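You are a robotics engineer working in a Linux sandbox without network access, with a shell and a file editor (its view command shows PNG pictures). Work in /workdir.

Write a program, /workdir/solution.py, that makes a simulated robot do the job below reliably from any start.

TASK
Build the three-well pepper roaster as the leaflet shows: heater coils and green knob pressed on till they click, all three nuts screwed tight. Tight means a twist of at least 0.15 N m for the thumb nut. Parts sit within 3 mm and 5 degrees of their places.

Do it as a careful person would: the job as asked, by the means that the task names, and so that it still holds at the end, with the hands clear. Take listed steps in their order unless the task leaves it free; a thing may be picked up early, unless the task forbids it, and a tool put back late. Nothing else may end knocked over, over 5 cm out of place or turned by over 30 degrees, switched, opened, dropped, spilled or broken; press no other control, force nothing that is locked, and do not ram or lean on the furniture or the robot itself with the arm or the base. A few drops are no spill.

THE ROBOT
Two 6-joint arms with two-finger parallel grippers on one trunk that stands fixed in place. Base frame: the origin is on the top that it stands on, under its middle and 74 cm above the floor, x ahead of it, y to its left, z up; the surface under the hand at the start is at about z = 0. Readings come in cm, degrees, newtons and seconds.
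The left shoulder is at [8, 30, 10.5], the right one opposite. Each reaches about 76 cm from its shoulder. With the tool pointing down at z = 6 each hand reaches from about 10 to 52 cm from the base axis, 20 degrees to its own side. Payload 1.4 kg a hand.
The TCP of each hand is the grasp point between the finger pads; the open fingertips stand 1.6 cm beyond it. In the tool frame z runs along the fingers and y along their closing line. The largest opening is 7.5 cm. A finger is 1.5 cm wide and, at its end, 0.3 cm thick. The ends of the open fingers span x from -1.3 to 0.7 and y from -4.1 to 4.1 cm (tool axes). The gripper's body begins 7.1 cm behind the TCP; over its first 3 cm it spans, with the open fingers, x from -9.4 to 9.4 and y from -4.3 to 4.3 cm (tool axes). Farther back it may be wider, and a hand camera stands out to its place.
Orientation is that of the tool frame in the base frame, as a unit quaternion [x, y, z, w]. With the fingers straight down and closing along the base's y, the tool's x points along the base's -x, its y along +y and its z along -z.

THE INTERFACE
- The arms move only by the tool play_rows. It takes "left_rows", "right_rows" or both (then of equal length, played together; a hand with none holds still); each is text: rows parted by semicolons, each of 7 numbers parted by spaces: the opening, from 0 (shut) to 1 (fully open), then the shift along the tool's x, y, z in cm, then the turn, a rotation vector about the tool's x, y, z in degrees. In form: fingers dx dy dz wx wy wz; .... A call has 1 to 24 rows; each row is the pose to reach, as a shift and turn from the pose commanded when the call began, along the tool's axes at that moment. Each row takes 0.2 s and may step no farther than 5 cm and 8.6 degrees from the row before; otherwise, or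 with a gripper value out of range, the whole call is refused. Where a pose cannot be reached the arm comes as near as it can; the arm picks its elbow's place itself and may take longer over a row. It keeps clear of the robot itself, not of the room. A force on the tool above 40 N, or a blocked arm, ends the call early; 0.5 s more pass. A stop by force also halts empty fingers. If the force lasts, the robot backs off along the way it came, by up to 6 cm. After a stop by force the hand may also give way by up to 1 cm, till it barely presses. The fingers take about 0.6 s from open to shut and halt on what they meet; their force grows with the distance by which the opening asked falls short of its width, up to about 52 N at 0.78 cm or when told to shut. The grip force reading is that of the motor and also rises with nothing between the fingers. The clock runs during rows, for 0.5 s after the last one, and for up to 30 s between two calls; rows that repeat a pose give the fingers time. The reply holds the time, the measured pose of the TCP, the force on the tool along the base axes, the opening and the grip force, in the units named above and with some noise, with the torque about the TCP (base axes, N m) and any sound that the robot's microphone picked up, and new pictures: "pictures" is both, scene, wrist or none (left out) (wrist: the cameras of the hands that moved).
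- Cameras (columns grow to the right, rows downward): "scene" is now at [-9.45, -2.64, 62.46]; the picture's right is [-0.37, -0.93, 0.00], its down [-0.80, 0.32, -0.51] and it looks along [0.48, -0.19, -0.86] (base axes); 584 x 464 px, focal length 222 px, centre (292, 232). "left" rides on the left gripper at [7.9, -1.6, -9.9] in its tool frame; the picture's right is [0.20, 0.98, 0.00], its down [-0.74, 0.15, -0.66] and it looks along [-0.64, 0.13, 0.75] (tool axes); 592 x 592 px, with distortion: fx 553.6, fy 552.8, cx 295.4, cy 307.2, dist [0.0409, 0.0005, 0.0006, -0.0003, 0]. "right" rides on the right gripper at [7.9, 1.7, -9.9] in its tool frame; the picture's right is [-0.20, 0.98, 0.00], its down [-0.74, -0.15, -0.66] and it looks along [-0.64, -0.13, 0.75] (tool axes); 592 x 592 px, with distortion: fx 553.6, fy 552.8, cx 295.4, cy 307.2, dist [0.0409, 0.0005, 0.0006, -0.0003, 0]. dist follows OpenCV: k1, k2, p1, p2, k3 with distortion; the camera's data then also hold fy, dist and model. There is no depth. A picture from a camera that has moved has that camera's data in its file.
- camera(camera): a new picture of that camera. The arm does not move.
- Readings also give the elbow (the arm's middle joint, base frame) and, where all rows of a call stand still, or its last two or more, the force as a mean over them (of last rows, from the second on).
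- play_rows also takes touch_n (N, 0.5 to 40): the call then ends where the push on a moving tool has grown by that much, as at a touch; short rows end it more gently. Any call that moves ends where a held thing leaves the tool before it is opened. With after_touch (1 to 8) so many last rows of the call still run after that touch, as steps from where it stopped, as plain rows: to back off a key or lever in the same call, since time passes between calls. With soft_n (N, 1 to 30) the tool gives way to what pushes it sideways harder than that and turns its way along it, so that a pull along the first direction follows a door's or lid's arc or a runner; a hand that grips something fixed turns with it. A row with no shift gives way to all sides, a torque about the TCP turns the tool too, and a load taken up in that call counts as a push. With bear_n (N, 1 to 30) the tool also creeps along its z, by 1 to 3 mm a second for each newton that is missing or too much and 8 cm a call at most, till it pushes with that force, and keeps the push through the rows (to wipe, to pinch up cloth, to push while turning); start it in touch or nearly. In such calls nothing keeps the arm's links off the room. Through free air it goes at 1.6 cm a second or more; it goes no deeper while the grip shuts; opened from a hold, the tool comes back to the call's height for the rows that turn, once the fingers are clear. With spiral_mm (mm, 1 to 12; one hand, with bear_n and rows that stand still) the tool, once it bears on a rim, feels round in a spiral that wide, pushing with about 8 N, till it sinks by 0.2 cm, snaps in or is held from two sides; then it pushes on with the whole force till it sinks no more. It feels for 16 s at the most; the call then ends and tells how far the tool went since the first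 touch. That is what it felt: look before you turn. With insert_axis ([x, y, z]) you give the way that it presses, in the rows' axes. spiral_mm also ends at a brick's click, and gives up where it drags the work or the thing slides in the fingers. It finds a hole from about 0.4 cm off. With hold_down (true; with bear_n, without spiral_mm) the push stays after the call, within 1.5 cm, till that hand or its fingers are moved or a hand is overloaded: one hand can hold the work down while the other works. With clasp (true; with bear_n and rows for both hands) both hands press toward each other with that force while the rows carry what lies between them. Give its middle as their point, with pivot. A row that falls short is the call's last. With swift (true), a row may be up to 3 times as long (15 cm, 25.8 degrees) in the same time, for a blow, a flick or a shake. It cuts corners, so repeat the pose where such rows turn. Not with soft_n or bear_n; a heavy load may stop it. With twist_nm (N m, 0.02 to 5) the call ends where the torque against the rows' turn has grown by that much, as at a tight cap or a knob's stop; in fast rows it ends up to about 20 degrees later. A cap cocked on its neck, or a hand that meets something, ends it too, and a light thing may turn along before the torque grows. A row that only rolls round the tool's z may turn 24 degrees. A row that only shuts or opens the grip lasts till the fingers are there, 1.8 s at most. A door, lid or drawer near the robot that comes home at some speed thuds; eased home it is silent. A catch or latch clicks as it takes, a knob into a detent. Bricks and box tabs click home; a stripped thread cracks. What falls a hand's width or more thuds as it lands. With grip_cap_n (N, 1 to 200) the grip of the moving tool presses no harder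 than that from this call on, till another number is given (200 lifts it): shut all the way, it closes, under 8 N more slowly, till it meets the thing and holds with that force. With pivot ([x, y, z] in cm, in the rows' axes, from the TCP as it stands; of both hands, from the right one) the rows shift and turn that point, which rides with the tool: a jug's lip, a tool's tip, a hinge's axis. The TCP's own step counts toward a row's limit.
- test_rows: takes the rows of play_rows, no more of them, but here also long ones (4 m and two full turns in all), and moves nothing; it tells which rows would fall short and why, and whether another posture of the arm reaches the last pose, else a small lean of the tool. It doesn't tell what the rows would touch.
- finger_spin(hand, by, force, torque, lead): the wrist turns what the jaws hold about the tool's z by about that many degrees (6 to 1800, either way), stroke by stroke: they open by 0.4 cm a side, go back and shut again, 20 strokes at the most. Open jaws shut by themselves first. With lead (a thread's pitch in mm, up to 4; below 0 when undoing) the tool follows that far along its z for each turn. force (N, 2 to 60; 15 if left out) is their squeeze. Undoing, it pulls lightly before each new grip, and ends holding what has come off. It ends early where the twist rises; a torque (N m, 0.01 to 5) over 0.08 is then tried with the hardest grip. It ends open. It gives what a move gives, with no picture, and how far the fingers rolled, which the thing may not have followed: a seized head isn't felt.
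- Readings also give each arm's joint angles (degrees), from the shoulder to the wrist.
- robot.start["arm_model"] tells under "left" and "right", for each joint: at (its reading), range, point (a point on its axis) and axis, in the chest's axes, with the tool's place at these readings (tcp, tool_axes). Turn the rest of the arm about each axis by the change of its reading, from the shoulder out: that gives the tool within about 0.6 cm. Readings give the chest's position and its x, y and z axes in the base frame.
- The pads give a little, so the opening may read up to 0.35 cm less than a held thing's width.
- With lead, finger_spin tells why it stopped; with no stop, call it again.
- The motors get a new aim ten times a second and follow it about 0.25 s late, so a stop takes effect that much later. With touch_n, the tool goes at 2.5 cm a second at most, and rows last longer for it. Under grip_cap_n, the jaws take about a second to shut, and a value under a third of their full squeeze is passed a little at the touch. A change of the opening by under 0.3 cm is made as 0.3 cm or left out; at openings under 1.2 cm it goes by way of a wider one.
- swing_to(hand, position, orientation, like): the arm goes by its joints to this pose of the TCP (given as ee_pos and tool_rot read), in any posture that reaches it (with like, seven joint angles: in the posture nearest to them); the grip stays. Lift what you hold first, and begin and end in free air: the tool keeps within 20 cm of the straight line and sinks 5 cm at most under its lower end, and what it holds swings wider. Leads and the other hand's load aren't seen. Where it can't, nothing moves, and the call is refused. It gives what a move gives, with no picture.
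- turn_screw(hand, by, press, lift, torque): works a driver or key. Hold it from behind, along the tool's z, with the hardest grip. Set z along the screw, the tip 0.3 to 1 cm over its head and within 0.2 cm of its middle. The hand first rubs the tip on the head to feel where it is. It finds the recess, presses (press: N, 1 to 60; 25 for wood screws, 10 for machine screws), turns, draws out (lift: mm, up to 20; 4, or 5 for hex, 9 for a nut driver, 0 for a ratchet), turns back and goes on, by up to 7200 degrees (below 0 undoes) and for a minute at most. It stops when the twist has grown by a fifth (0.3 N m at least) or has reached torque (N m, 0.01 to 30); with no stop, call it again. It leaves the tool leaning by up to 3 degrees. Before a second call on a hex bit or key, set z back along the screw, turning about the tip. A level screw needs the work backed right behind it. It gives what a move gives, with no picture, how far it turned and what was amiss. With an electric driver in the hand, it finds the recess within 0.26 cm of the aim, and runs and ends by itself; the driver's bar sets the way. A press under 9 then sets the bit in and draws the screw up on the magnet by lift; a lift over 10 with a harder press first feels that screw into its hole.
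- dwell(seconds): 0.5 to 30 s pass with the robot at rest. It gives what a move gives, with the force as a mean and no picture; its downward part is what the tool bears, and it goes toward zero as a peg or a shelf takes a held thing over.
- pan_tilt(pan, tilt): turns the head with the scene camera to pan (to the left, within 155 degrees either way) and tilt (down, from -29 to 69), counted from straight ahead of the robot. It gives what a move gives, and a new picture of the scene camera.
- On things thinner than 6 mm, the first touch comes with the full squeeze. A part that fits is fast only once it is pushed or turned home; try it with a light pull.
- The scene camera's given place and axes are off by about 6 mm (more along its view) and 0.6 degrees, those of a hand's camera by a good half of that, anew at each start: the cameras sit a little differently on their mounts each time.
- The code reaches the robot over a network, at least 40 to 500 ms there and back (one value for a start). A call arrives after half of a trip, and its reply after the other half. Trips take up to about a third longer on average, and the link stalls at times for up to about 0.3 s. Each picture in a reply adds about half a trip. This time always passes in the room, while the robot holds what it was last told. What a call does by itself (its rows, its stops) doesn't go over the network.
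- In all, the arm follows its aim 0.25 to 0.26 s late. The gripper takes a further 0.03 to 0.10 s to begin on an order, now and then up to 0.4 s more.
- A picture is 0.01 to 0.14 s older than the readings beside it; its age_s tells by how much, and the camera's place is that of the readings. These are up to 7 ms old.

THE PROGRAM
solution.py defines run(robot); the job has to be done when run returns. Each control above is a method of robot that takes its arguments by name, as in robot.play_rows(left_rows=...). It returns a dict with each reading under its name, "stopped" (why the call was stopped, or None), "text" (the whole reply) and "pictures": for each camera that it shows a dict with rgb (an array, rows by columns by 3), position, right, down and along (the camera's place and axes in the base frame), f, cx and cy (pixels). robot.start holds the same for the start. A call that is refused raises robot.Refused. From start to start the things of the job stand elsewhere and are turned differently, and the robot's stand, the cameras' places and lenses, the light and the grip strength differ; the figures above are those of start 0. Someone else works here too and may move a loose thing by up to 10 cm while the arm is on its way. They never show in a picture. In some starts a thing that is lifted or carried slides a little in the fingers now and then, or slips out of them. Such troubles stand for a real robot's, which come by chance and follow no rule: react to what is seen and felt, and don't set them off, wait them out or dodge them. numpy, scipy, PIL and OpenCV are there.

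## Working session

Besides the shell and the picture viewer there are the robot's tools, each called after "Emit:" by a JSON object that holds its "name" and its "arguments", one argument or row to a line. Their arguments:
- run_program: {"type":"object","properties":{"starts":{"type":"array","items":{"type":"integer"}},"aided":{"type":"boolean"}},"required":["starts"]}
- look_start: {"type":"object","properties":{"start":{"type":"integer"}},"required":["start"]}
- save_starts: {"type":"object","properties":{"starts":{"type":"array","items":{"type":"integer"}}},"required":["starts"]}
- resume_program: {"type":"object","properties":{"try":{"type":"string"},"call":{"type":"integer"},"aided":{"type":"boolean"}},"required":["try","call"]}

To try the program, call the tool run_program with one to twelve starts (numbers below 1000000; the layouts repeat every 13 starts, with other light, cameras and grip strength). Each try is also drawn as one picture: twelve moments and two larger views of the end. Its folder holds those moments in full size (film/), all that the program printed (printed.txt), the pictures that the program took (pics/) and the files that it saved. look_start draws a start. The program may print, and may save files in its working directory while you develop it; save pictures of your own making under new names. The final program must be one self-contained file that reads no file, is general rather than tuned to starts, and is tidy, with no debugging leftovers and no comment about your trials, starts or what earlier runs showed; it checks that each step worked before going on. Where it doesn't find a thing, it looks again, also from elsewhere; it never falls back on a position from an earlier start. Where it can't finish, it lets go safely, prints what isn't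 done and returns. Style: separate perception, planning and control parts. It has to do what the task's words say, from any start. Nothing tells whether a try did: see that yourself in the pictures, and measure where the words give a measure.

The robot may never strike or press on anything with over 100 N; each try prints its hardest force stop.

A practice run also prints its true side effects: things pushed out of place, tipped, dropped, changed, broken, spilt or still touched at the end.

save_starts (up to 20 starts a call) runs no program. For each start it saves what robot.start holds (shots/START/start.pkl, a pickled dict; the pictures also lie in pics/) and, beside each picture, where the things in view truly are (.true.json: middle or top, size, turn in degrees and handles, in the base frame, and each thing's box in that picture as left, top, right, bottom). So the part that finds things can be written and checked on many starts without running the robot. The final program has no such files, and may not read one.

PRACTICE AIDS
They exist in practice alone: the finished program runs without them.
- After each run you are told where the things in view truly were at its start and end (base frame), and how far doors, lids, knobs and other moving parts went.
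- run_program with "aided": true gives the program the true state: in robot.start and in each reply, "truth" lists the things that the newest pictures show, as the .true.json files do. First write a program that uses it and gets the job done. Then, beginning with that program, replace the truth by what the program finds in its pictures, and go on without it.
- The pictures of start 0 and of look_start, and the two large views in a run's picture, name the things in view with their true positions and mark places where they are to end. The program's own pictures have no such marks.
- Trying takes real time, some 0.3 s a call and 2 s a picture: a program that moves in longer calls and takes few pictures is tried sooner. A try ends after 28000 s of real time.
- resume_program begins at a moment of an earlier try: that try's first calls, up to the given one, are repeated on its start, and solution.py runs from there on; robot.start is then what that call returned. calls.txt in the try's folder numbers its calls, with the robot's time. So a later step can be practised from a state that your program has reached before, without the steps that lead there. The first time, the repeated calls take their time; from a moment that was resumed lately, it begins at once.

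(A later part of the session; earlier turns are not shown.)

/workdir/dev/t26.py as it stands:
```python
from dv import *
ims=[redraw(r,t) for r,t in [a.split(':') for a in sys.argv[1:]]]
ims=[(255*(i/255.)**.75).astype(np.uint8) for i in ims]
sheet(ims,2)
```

```bash
cd /workdir/runs; for s in 27 35 34 33; do echo "=== $s"; n=$(grep -n "get round\|base is not\|own limits" 037_start$s/log.txt | head -1 | cut -d: -f1); sed -n "$((n-16)),$((n+1))p" 037_start$s/log.txt | cut -c1-190; done
```

```text
=== 27
     780_scene shell 0.61/33 [-0.09  0.02  0.09 -0.08  0.07 -0.  ]
     780_scene lid 0.56/22 [ 0.14 -0.02 -0.17 -0.21  0.1   0.  ]
     780_scene lid 0.50/16 [ 0.14 -0.04 -0.16 -0.19  0.12  0.  ]
     780_scene well 0.73/45 [ 0.04  0.01 -0.09 -0.34 -0.32  0.  ]
     780_scene nut 0.76/19 [ 0.47 -0.17 -0.72 -0.29 -0.27 -0.  ]
     780_scene nut 0.93/25 [ 0.08 -0.01 -0.12 -0.22 -1.03  0.  ]
     780_scene lid 0.91/69 [-0.39 -0.21  0.87  0.09 -0.46  0.  ]
     780_scene knob 0.96/45 [ 0.5  -0.13 -1.38 -0.09 -0.98  0.  ]
[780 t=2273] pick lid [19.08 10.76] right pitch 14 yaw 73 roll 0 merit 2.8 2.3
     782_right lid 0.79/165 [ 0.2   0.19  0.03  0.24 -0.25 -0.06]
    [783] ease right miss 0.49 [ 0.16 -0.3   0.11 -1.11  0.19 -0.11] F [1.3 3.2 0.4]
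    [784] ease right miss 0.19 [-0.06 -0.43  0.34  0.11 -0.02 -0.13] F [ 0.1  0.5 -1. ]
     785_right lid 0.78/170 [ 0.06  0.08  0.01  0.04 -0.08 -0.02]
    [786] ease right miss 0.54 [ 0.05 -1.18 -0.14 -0.1   0.16  0.05] F [-0.2 -0.4  0.8]
     787_right lid 0.77/173 [-0.01  0.06 -0.03 -0.03 -0.07  0.02]
  [787 t=2299] recover [(3.77, [19.1, 10.6, 4.4])]
the fingers do not get round the lid
CHECKPOINT trouble787 call 787 t 2299.3
=== 35
     885_scene well 0.75/47 [ 0.05 -0.02 -0.11 -0.16 -0.2   0.  ]
     885_scene well 0.72/44 [-0.01  0.01  0.04  0.09  0.02  0.  ]
     885_scene lid 0.50/15 [ 0.15 -0.07 -0.16 -0.02  0.14  0.  ]
     885_scene nut 0.95/27 [ 0.06 -0.01 -0.07 -0.47  0.11 -0.01]
     885_scene nut 0.92/25 [ 0.02 -0.01 -0.04 -0.12 -0.92  0.  ]
     885_scene lid 0.92/70 [-0.32 -0.06  0.69  0.02 -0.28  0.  ]
     885_scene lid 0.93/70 [-0.3  -0.17  0.57  0.15 -0.13  0.  ]
     885_scene knob 0.94/40 [ 0.35 -0.2  -0.8  -0.4  -0.55 -0.  ]
[885 t=2334] pick lid [20.08 12.3 ] right pitch 21 yaw 71 roll 0 merit 2.8 2.2
     887_right lid 0.86/164 [0.01 0.15 0.03 0.1  0.14 0.03]
    [888] ease right miss 0.41 [ 0.33 -0.45  0.16 -0.73  0.08  0.1 ] F [-0.1  0.2 -1.6]
    [889] ease right miss 0.16 [-0.09 -0.5   0.29 -0.38 -0.04  0.08] F [ 0.1  0.1 -0.2]
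     890_right lid 0.86/181 [ 0.09  0.01 -0.02 -0.08  0.05 -0.07]
    [891] ease right miss 0.51 [-0.13 -1.07 -0.07 -0.17 -0.1  -0.06] F [-0.8 -1.6 -0.1]
     892_right lid 0.82/175 [ 0.03  0.05  0.01 -0.    0.08 -0.01]
  [892 t=2359] recover [(3.76, [20.0, 12.0, 4.3])]
the fingers do not get round the lid
CHECKPOINT trouble892 call 892 t 2358.7
=== 34
     138_scene nut 0.66/23 [ 1.   -0.3  -2.33 -0.09 -0.38  0.  ]
     138_scene nut 0.68/25 [ 0.73 -0.3  -2.08 -0.17 -0.57  0.  ]
[138 t=432] pick well [37.77 29.86] left pitch 28 yaw 2 roll 0 merit 2.8 2.0
     140_left well 0.96/143 [0.08 0.09 0.01 0.08 0.   0.05]
     140_left well 0.96/133 [ 0.01 -0.01 -0.04 -0.06  0.13 -0.01]
    [141] ease left miss 0.26 [ 0.06 -0.61  0.07 -0.53  0.02  0.13] F [-0.8  0.2 -0.4]
    [142] ease left miss 0.12 [-0.24  0.01  0.06  0.08 -0.15 -0.18] F [-1.   0.3 -1. ]
     143_left well 0.88/178 [0.   0.09 0.   0.01 0.12 0.05]
     143_left well 0.88/108 [ 0.    0.03 -0.03 -0.08  0.18  0.04]
    [145] ease left miss 0.10 [-0.2   0.02  0.04 -0.08 -0.07 -0.11] F [ 0.2  0.1 -2.1]
     146_left well 0.79/208 [ 0.04 -0.02  0.01 -0.08  0.04 -0.  ]
     146_left well 0.76/90 [ 0.02 -0.02 -0.01 -0.04  0.14 -0.04]
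     150_left well 0.68/218 [-0.    0.    0.   -0.12  0.27  0.01]
  [150] picked gap 5.89 [-0.04  0.01 -0.02  0.12  0.26  0.06]
     152_left coil 0.16/9! [-0.   -0.04  0.01 -0.06  0.01 -0.03]
  [152 t=474] recover [(5.89, [32.0, 1.8, 23.5])]
the base is not where it was
CHECKPOINT trouble152 call 152 t 473.8
=== 33
     275_right plate 0.72/275 [ 0.07  0.05 -0.14  0.04  0.28  0.01]
  [275] fitted [ 0.03  0.04 -0.12] lean 0.2 
CHECKPOINT plate275 call 275 t 850.1
     276_scene plate 0.63/68 [ 0.06 -0.04 -0.05  0.01  0.09  0.01]
     276_scene base 0.77/33 [-0.04  0.02  0.02  0.02 -0.01 -0.04]
     276_scene shell 0.71/51 [-0.07  0.04  0.1  -0.08  0.28 -0.  ]
     276_scene well 0.76/41 [ 0.1  -0.03 -0.13 -0.1   0.27 -0.  ]
     276_scene well 0.77/27 [ 0.05 -0.03 -0.05  0.1   0.09 -0.  ]
     276_scene well 0.72/22 [ 0.   -0.    0.01  0.07  0.11  0.  ]
     276_scene lid 0.90/68 [-0.18 -0.14  0.55  0.12 -0.24  0.  ]
     276_scene lid 0.91/69 [-0.46  0.12  1.05 -0.05 -0.22  0.  ]
     276_scene lid 0.90/68 [-0.28 -0.04  0.54  0.02 -0.2   0.  ]
     276_scene knob 0.94/44 [ 0.34 -0.27 -0.87 -0.4  -0.34 -0.  ]
[276 t=850] pick nut [ 13.92 -31.52] right pitch -28 yaw -45 roll -16 merit 2.6 1.1
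  [277 t=870] right hand out of reach, approached as far as the arm can: row 21 (row 21: the arm would meet the robot's body; short by 0.4 cm and 4.0 degrees)
  [278 t=873] recover [(4.0, [24.5, -29.6, 17.0])]
the right arm was held back by its own limits
CHECKPOINT trouble278 call 278 t 873.1
```

```bash
cd /workdir/runs; for s in 25 43 30; do echo "=== $s"; grep -n "pick \|recover\|lose\|identify\|put down\|too short\|left the tool\|get round\|False from\|thud\|fitted" 037_start$s/log.txt | grep -B2 -A5 "recover" | cut -c1-170; done
```

```text
=== 25
154:[61 t=180] pick coil [30.39  2.77] right pitch 0 yaw -48 roll 0 merit 2.7 2.5
170:  [74 t=217] stopped in row 1 (right hand): the held thing left the tool; the commanded pose is now the measured one
171:  [74 t=217] recover [(0.78, [30.2, 2.9, 9.5])]
172:the right arm was stopped in row 1 (right hand): the held thing left the tool; the commanded pose is now the measured one
174:  [74] lose coil [30.4  2.7  2.5]
244:  [87] identify coil True [30.95  3.01  3.7 ] tilt 0 axis -170 
245:[88 t=264] pick coil [30.95  3.01] right pitch 7 yaw 53 roll 0 merit 2.8 2.4
282:  [119] fitted [ 0.02 -0.01  0.02] lean 0.1 
--
1086:[767 t=2069] pick lid [  9.59 -17.14] right pitch 7 yaw 39 roll 0 merit 2.5 1.9
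1097:  [776 t=2104] stopped in row 5 (right hand): the held thing left the tool; the commanded pose is now the measured one
1098:  [776 t=2104] recover [(0.0, [9.4, -17.3, 5.8])]
1099:the right arm was stopped in row 5 (right hand): the held thing left the tool; the commanded pose is now the measured one
1101:  [776] lose lid [  9.59 -17.17   2.5 ]
1117:  [782] lose lid [56.46 -9.75  3.22]
1118:  [782] identify lid False [56.46 -9.75  1.61] tilt 180 axis 174 
1132:  [787] identify lid True [  9.49 -16.88   1.61] tilt 0 axis 125 
--
1245:  [841] fitted [0.01 0.03 0.02] lean 0.1 
1255:[842 t=2304] pick lid [  9.52 -16.86] right pitch 14 yaw 41 roll 0 merit 2.2 2.0
1304:  [869 t=2390] recover [(3.15, [34.9, -25.6, 17.3])]
1305:the right arm is too short
1314:[871 t=2392] pick lid [ 35.09 -25.52] right pitch 21 yaw 6 roll 0 merit 2.6 2.2
1370:  [893] fitted [-0.   -0.02 -0.  ] lean 0.1 
1378:[894 t=2448] pick knob [ 16.74 -14.  ] right pitch -28 yaw 58 roll 0 merit 2.8 1.0
1411:  [922] fitted [ 0.01 -0.01  0.01] lean 0.0 
=== 43
250:[103 t=346] pick coil [29.54 43.87] left pitch 14 yaw 18 roll 0 merit 2.7 2.3
262:  [115 t=385] stopped in row 6 (left hand): the held thing left the tool; the commanded pose is now the measured one
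263:  [115 t=385] recover [(0.0, [29.1, 43.8, 18.9])]
264:the left arm was stopped in row 6 (left hand): the held thing left the tool; the commanded pose is now the measured one
266:  [115] lose coil [29.45 43.9  11.87]
344:  [129] identify coil True [30.39 43.36  3.7 ] tilt 0 axis -76 
345:[129 t=426] pick coil [30.73 20.64] left pitch 14 yaw -3 roll 0 merit 2.7 2.3
382:  [156] fitted [0.02 0.02 0.04] lean 0.1 
--
586:  [271] fitted [0.04 0.03 0.01] lean 0.2 
602:[272 t=850] pick shell [ 40.24 -21.14] left pitch 42 yaw -84 roll 0 merit 2.4 1.1
621:  [290 t=917] recover [(2.65, [31.4, -21.6, 9.3])]
622:the fingers do not get round the shell
642:  [296] identify shell True [ 40.34 -21.01   5.6 ] tilt 0 axis -87 
643:[296 t=935] pick shell [ 40.34 -21.01] right pitch 42 yaw 0 roll 0 merit 2.8 1.0
706:  [350] fitted [-0.02  0.06 -0.07] lean 0.4 
723:[351 t=1120] pick plate [ 27.16 -37.2 ] right pitch 28 yaw -42 roll 0 merit 2.7 1.5
--
846:  [412] fitted [-0.01  0.    0.62] lean 0.0 
915:  [529 t=1657] stopped in row 16 (left hand): the held thing left the tool; the commanded pose is now the measured one
916:  [529 t=1657] recover [(0.0, [35.0, -0.6, 17.2])]
917:the left arm was stopped in row 16 (left hand): the held thing left the tool; the commanded pose is now the measured one
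943:[543 t=1694] pick nut [14.06 -3.86] left pitch 14 yaw -77 roll 0 merit 2.8 1.9
984:  [567] fitted [-0.01 -0.01  0.64] lean 0.0 
1065:[684 t=2074] pick nut [13.33  2.93] left pitch 14 yaw -77 roll 0 merit 2.8 1.9
1111:  [707] fitted [-0.    0.02  0.62] lean 0.0 
=== 30
590:  [328] fitted [-0.02  0.01  0.62] lean 0.0 
668:  [436 t=1294] stopped in row 11 (left hand): the held thing left the tool; the commanded pose is now the measured one
669:  [436 t=1294] recover [(0.04, [35.5, 0.7, 17.3])]
670:the left arm was stopped in row 11 (left hand): the held thing left the tool; the commanded pose is now the measured one
697:[449 t=1323] pick nut [14.51 -3.54] left pitch 14 yaw -75 roll 0 merit 2.8 1.9
747:  [478] fitted [-0.    0.01  0.62] lean 0.0 
828:[595 t=1701] pick nut [13.78  3.26] left pitch 14 yaw -75 roll 0 merit 2.8 2.0
876:  [620] fitted [0.   0.02 0.61] lean 0.0 
```

```bash
cd /workdir/runs; sed -n '1255,1372p' 037_start25/log.txt | grep -v "_scene\|_right \(well\|nut\|shell\|base\|coil\)" | cut -c1-150; echo ==== 43; sed -n '602,622p;900,942p' 037_start43/log.txt | grep -v "_scene\|_left \(well\|base\|coil\)"| cut -c1-150
```

```text
[842 t=2304] pick lid [  9.52 -16.86] right pitch 14 yaw 41 roll 0 merit 2.2 2.0
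     844_right lid 0.85/163 [ 0.16 -0.04 -0.02  0.02 -0.05 -0.02]
     844_right knob 0.84/42 [-0.07  0.07  0.11  0.12 -0.12  0.07]
    [846] ease right miss 0.81 [ 0.98 -0.5  -0.3  -1.18  0.29  0.88] F [-0.1 -0.4  0.9]
    [847] ease right miss 0.25 [-0.09  0.6   0.07  0.25 -0.41 -0.05] F [ 0.3 -1.3 -1. ]
    [848] ease right miss 0.08 [ 0.17  0.44 -0.18  0.22 -0.02  0.24] F [ 0.3 -0.2 -0.1]
     849_right lid 0.81/173 [ 0.07 -0.02 -0.04  0.    0.08 -0.02]
     849_right knob 0.71/33 [-0.02  0.    0.06  0.11 -0.13 -0.  ]
    [850] ease right miss 0.06 [ 0.12  0.21 -0.11 -0.07  0.07  0.12] F [ 0.4  0.  -0.4]
     851_right lid 0.75/156 [ 0.03  0.02 -0.02  0.07  0.01 -0.01]
     851_right knob 0.57/26 [-0.03  0.01  0.04  0.1  -0.05  0.01]
     854_right lid 0.80/137 [ 0.02  0.01 -0.01 -0.11 -0.03  0.  ]
  [854] picked gap 1.68 [ 0.01 -0.    0.01  0.07 -0.02 -0.03]
     856_right plate 0.75/183 [-0.02 -0.04 -0.05 -0.04  0.13 -0.02]
     856_right lid 0.65/87 [  0.17   0.02  -0.02   1.22 -11.12   0.02]
    [857] ease right miss 0.38 [-0.04 -0.19  0.21 -0.96 -0.12  0.07] F [-4.   0.1 -2.4]
    [858] ease right miss 0.24 [ 0.25 -0.12  0.29 -0.69  0.1   0.13] F [ 1.9 -0.8  0.7]
     859_right plate 0.77/237 [ 0.02  0.07 -0.04  0.03 -0.03 -0.01]
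     859_right lid 0.57/62 [ 0.01  0.    0.02 -0.03 -0.1  -0.  ]
    [860] ease right miss 0.52 [ 0.    0.24  0.21  0.94  0.08 -0.07] F [-0.1 -0.1 -1.1]
    [861] ease right miss 0.40 [ 0.11  0.19 -0.04  0.89  0.14  0.04] F [-1.8 -0.1 -1.8]
    [862] ease right miss 0.14 [-0.01  0.19 -0.12  0.38 -0.18 -0.07] F [-0.2 -0.4 -2. ]
    [863] ease right miss 0.09 [-0.02  0.13  0.11  0.06  0.08  0.01] F [-0.8  0.1 -0.7]
     864_right plate 0.77/270 [ 0.02 -0.03 -0.03 -0.   -0.08  0.01]
     864_right lid 0.55/12 [ 0.05 -0.   -0.01 -0.01  0.09  0.03]
     864_right lid 0.49/46 [ 0.   -0.    0.01 -0.    0.02 -0.  ]
    [865] ease right miss 0.09 [-0.01  0.22 -0.    0.18  0.05  0.04] F [-0.7 -1.  -1.1]
    [866] ease right miss 0.04 [-0.02  0.12 -0.33  0.27 -0.03 -0.06] F [-2.3  0.1 -1.9]
     867_right plate 0.76/246 [-0.02  0.02 -0.02  0.1   0.03 -0.01]
     867_right lid 0.64/9! [ 0.01 -0.   -0.   -0.01  0.03  0.  ]
     867_right lid 0.58/61 [-0.    0.    0.02 -0.02 -0.06 -0.  ]
    [868] ease right miss 0.05 [-0.01  0.04 -0.28  0.2  -0.08 -0.16] F [1. 0. 0.]
   [868] sink lid gate 0.7 True from [ 0.03 -0.01  1.15] to [ 0.01  0.01 -0.    0.08 -0.02  0.15] 
  [869 t=2390] recover [(3.15, [34.9, -25.6, 17.3])]
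the right arm is too short
CHECKPOINT trouble869 call 869 t 2389.7
[871 t=2392] pick lid [ 35.09 -25.52] right pitch 21 yaw 6 roll 0 merit 2.6 2.2
     873_right plate 0.86/175 [-0.02  0.06 -0.01  0.11  0.05  0.05]
     873_right lid 0.77/61 [-0.01  0.01  0.01 -0.03 -0.02  0.01]
    [874] ease right miss 0.34 [-0.04  0.07 -0.21 -0.58 -0.05  0.11] F [-1.1 -1.2 -1. ]
    [875] ease right miss 0.05 [-0.14 -0.23  0.37 -0.26 -0.24 -0.16] F [-1.5  0.  -1.8]
     876_right plate 0.64/161 [-0.02 -0.04 -0.01 -0.02  0.08 -0.01]
     876_right lid 0.79/90 [-0.01 -0.01  0.01  0.02 -0.08 -0.  ]
    [877] ease right miss 0.03 [ 0.06  0.1  -0.05  0.01  0.02 -0.1 ] F [ 0.4 -0.3  0. ]
     878_right plate 0.67/163 [ 0.01  0.02  0.   -0.02  0.    0.02]
     878_right lid 0.96/28 [ 0.02  0.    0.01  0.02  0.   -0.02]
     878_right lid 0.55/15 [ 0.02  0.01 -0.   -0.05  0.04  0.01]
     878_right lid 0.66/75 [-0.03  0.01  0.01 -0.04 -0.08  0.  ]
     881_right lid 0.70/85 [ 0.01  0.   -0.04 -0.    0.24 -0.  ]
  [881] picked gap 1.65 [0.   0.   0.01 0.03 0.09 0.12]
     883_right plate 0.74/159 [-0.01 -0.04 -0.02 -0.06  0.05 -0.04]
     883_right lid 0.70/94 [ 0.01 -0.   -0.01 -0.02  0.    0.  ]
    [884] ease right miss 0.08 [ 0.03 -0.02 -0.28  0.3  -0.02 -0.25] F [1.  0.4 1.5]
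     885_right plate 0.69/145 [-0.    0.01 -0.    0.06 -0.01  0.08]
     885_right lid 0.66/76 [ 0.   -0.   -0.   -0.01 -0.04  0.  ]
    [886] ease right miss 0.13 [ 0.06  0.32  0.2  -0.03  0.19  0.12] F [-0.3  0.5 -1.7]
    [887] ease right miss 0.08 [ 0.06  0.03  0.33 -0.28  0.11  0.12] F [-1.3 -0.1 -2.4]
    [888] ease right miss 0.03 [-0.07 -0.03 -0.07  0.06 -0.08 -0.09] F [-0.8  1.  -1.6]
     889_right plate 0.65/173 [-0.01 -0.04  0.01  0.04 -0.01 -0.04]
     889_right lid 0.87/13 [ 0.    0.    0.   -0.01  0.01  0.  ]
     889_right lid 0.63/67 [-0.    0.    0.   -0.   -0.01 -0.  ]
    [890] ease right miss 0.04 [ 0.11  0.03 -0.2   0.18  0.26  0.21] F [1.  0.3 0. ]
   [890] sink lid gate 0.7 True from [-0.01  0.02  1.1 ] to [-0.   -0.02 -0.02 -0.17 -0.02 -0.18] 
     893_right plate 0.64/162 [ 0.   -0.01 -0.01  0.    0.01 -0.06]
     893_right lid 0.78/93 [-0.   -0.02 -0.   -0.01 -0.11 -0.01]
  [893] fitted [-0.   -0.02 -0.  ] lean 0.1 
CHECKPOINT lid893 call 893 t 2448.4
==== 43
[272 t=850] pick shell [ 40.24 -21.14] left pitch 42 yaw -84 roll 0 merit 2.4 1.1
     275_left shell 0.72/162 [-0.17 -0.   -0.15  0.18  0.21 -0.09]
     275_left plate 0.79/160 [-0.03  0.05 -0.09  0.28  0.13 -0.09]
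    [277] ease left miss 0.94 [ 0.1   2.14 -0.74  1.08  0.1  -0.04] F [-1.   0.3 -1.2]
    [278] ease left miss 0.23 [ 0.09 -0.61  0.35 -0.27  0.05  0.08] F [-2.2  2.9 -4.1]
    [279] ease left miss 0.45 [-0.03 -0.51 -0.68  0.27  0.03  0.12] F [ 1.9 -4.1  0.9]
    [280] ease left miss 0.28 [-0.02 -0.57  0.06 -0.17 -0.14 -0.01] F [-2.6  4.  -1.6]
     281_left shell 0.66/272 [ 0.15 -0.03 -0.08  0.18  0.26  0.08]
     281_left plate 0.75/305 [ 0.05 -0.04 -0.04  0.09  0.1  -0.06]
    [282] ease left miss 0.46 [ 0.07 -0.83 -0.18  0.1   0.04 -0.04] F [-1.9  3.7 -1.4]
    [283] ease left miss 0.55 [ 0.02 -0.78 -0.51  0.04  0.19  0.  ] F [-2.8  4.7 -2.4]
    [284] ease left miss 0.20 [-0.06 -0.4  -0.02  0.09 -0.13 -0.17] F [-0.8  1.4 -1. ]
     285_left shell 0.65/273 [ 0.   -0.04 -0.04  0.08  0.21 -0.02]
     285_left plate 0.76/307 [ 0.01  0.03 -0.08  0.16  0.14 -0.08]
    [287] ease left miss 0.69 [ 0.06  1.06  0.39  0.06 -0.16 -0.09] F [-3.6  5.1 -2.6]
     288_left shell 0.63/301 [-0.11  0.03 -0.03  0.09  0.38 -0.01]
     288_left plate 0.74/423 [-0.01 -0.04 -0.05  0.07 -0.02 -0.12]
    [289] ease left miss 0.49 [-0.07  0.94  0.04  0.09 -0.04  0.03] F [ 0.3 -1.4  0.1]
    [290] ease left miss 0.59 [-0.02  0.88  0.42 -0.07  0.1   0.09] F [ 0.2 -0.9 -1.2]
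  [290 t=917] recover [(2.65, [31.4, -21.6, 9.3])]
the fingers do not get round the shell
    [498] sweep twist 0.09 gap 2.17
    [503] sweep twist 0.10 gap 2.12
    [504] sweep twist 0.10 gap 2.15
    [509] sweep twist 0.11 gap 2.14
    [510] sweep twist 0.06 gap 2.15
     514_left plate 0.56/150 [ 0.02  0.05 -0.01  0.03  0.01  0.11]
     514_left nut 0.79/86 [-0.01 -0.01  0.    0.02  0.01 -0.  ]
    [516] sweep twist 0.08 gap 2.16
    [517] sweep twist 0.07 gap 2.18
    [522] sweep twist 0.08 gap 2.17
    [523] sweep twist 0.11 gap 2.20
    [528] sweep twist 0.08 gap 2.16
  [529 t=1657] stopped in row 16 (left hand): the held thing left the tool; the commanded pose is now the measured one
  [529 t=1657] recover [(0.0, [35.0, -0.6, 17.2])]
the left arm was stopped in row 16 (left hand): the held thing left the tool; the commanded pose is now the measured one
CHECKPOINT trouble529 call 529 t 1656.9
     533_left plate 0.86/181 [-0.02 -0.11  0.01 -0.06 -0.06 -0.23]
     533_left nut 0.80/79 [ 0.02  0.01 -0.   -0.01  0.04  0.03]
    [534] ease left miss 0.19 [-0.15 -0.48  0.41 -0.37  0.19 -0.01] F [ 0.8  1.  -1. ]
    [535] ease left miss 0.20 [ 0.13 -0.43 -0.1  -0.04  0.1   0.17] F [-0.8  1.2 -1.6]
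    [536] ease left miss 0.13 [ 0.12 -0.38  0.13 -0.14  0.07 -0.03] F [-1.5  1.2 -1.4]
     538_left plate 0.59/147 [ 0.01  0.03 -0.02  0.06  0.04  0.08]
     538_left nut 0.80/86 [-0.01 -0.01 -0.01 -0.    0.01 -0.01]
    [540] sweep twist 0.59 gap 2.12
CHECKPOINT tight542 call 542 t 1694.3
```

```bash
cd /workdir/dev; python t26.py 037_start25:869 037_start34:152 037_start43:290 037_start25:782 2>&1 | tail -3; ls ../runs/037_start25 | grep -E "^v(86|87|78)" | tr '\n' ' '; ls ../runs/037_start43 | grep -E "^v(28|29)" | tr '\n' ' '
```

```text
    return lf(glob.glob(f'/workdir/runs/{run}/v{tag}_*.pkl')[0])
              ~~~~~~~~~~~~~~~~~~~~~~~~~~~~~~~~~~~~~~~~~~~~~~^^^
IndexError: list index out of range
v782_right.pkl v784_scene.pkl v787_right.pkl v864_right.pkl v867_right.pkl v871_scene.pkl v873_right.pkl v876_right.pkl v878_right.pkl v281_left.pkl v285_left.pkl v288_left.pkl v292_scene.pkl v296_right.pkl v299_right.pkl 
```

```bash
cd /workdir/dev; ls ../runs/037_start43 | grep -E "^v(51|52|53)" | tr '\n' ' '; python t26.py 037_start34:152 037_start43:533; sed -n '/152 t=474/,+40p' ../runs/037_start34/log.txt | grep -v "_scene \(lid\|nut\|knob\|plate\|shell\|well\)" | cut -c1-130 | head -24
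```

```text
v514_left.pkl v533_left.pkl v538_left.pkl   [152 t=474] recover [(5.89, [32.0, 1.8, 23.5])]
the base is not where it was
CHECKPOINT trouble152 call 152 t 473.8
     155_scene base 0.72/113 [-0.22 -0.08  0.03  0.01 -0.05 -0.05]
     155_scene base 0.73/113 [-0.02  0.03  0.02  0.03 -0.04 -0.  ]
     155_scene coil 0.75/97 [0.15 0.01 0.04 0.3  0.34 0.19]
     155_scene coil 0.79/75 [ 0.09  0.   -0.05 -0.04 -0.13 -0.09]
     155_scene coil 0.49/39 [-0.03 -0.01  0.16 -0.24  1.86 -0.02]
     157_left coil 0.51/31 [ 0.   -0.14  0.05 -0.05 -0.12 -0.29]
     157_left well 0.67/200 [ 0.   -0.   -0.02  0.14  0.21  0.  ]
    [158] ease left miss 0.23 [ 0.44 -0.17  1.2  -0.84  0.51 -0.19] F [ 1.3 -1.  -2.3]
    [159] ease left miss 0.08 [ 0.12 -0.28  0.16 -0.09  0.12  0.2 ] F [-1.8  1.7 -4. ]
     160_left coil 0.43/32! [ 0.01  0.04  0.02  0.02 -0.09  0.06]
     160_left well 0.64/192 [ 0.   -0.    0.   -0.05 -0.03 -0.  ]
    [161] ease left miss 0.04 [-0.07  0.35 -0.4   0.28 -0.2  -0.11] F [ 3.3 -2.6  0.2]
     162_left coil 0.47/40 [ 0.02  0.08  0.02  0.04 -0.17  0.14]
     162_left well 0.79/17 [ 0.    0.05 -0.01 -0.01  0.   -0.21]
     162_left well 0.65/195 [ 0.   -0.    0.   -0.02 -0.02  0.  ]
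    [163] ease left miss 0.09 [ 0.07 -0.09  0.26 -0.06  0.11  0.03] F [ 1.  -0.8 -2.1]
    [164] ease left miss 0.08 [-0.07 -0.22 -0.03  0.04 -0.11 -0.09] F [ 0.1 -0.1 -2.6]
    [165] ease left miss 0.01 [ 0.01 -0.08  0.11 -0.09  0.07  0.22] F [-0.7  2.  -5. ]
     166_left coil 0.47/39 [-0.04 -0.01  0.03  0.05 -0.21 -0.03]
     166_left well 0.75/18 [-0.   -0.   -0.    0.01  0.01  0.01]
     166_left well 0.64/192 [ 0.   -0.    0.   -0.04 -0.02  0.  ]
```

View /tmp/m1.png

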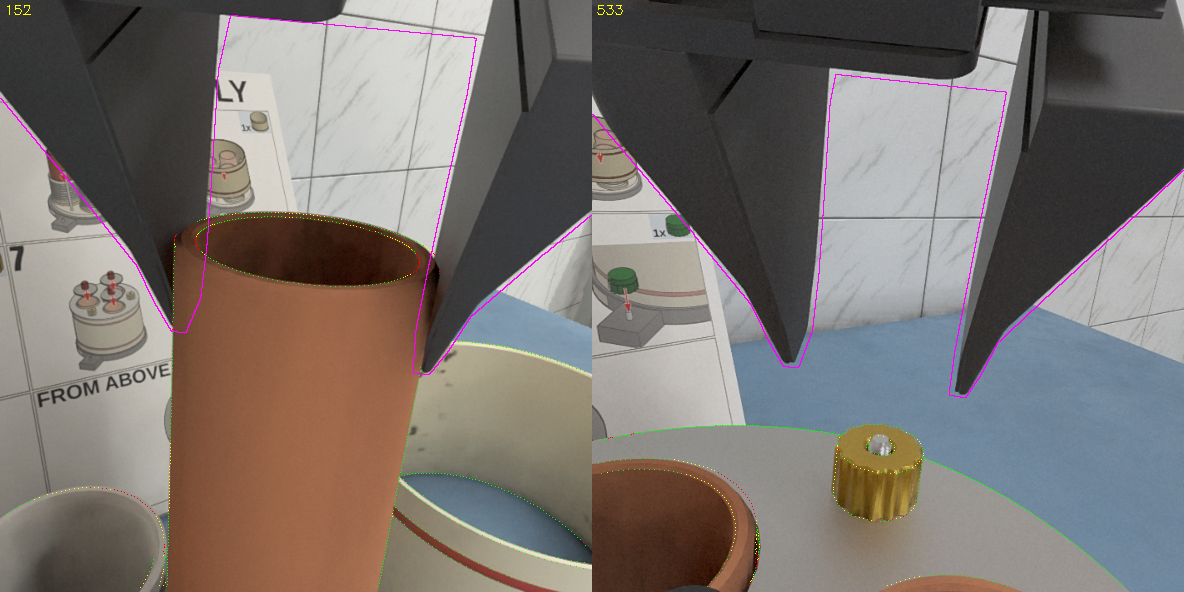

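```bash
cd /workdir/dev; ls -la p[0-9]_*.py; cat p[0-9]_*.py > /tmp/final.py; python -m py_compile /tmp/final.py && echo OK; python unused.py; wc /tmp/final.py; cat mk.sh
```

```text
-rw-r--r-- 1 agent agent  3634 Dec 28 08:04 p0_head.py
-rw-r--r-- 1 agent agent  5625 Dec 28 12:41 p1_shapes.py
-rw-r--r-- 1 agent agent  7949 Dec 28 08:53 p2_robot.py
-rw-r--r-- 1 agent agent 14761 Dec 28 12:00 p3_vision.py
-rw-r--r-- 1 agent agent 11096 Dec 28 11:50 p4_fit.py
-rw-r--r-- 1 agent agent 21437 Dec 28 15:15 p5_world.py
-rw-r--r-- 1 agent agent 27755 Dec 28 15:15 p6_plan.py
-rw-r--r-- 1 agent agent 13579 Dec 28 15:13 p7_control.py
-rw-r--r-- 1 agent agent 23912 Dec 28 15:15 p8_job.py
OK
def run
undefined []
long lines 0 130
  2522  15399 129748 /tmp/final.py
#!/bin/bash
cd /workdir/dev; cat p[0-9]_*.py dbg.py "$@" > ../solution.py; python -m py_compile ../solution.py
```

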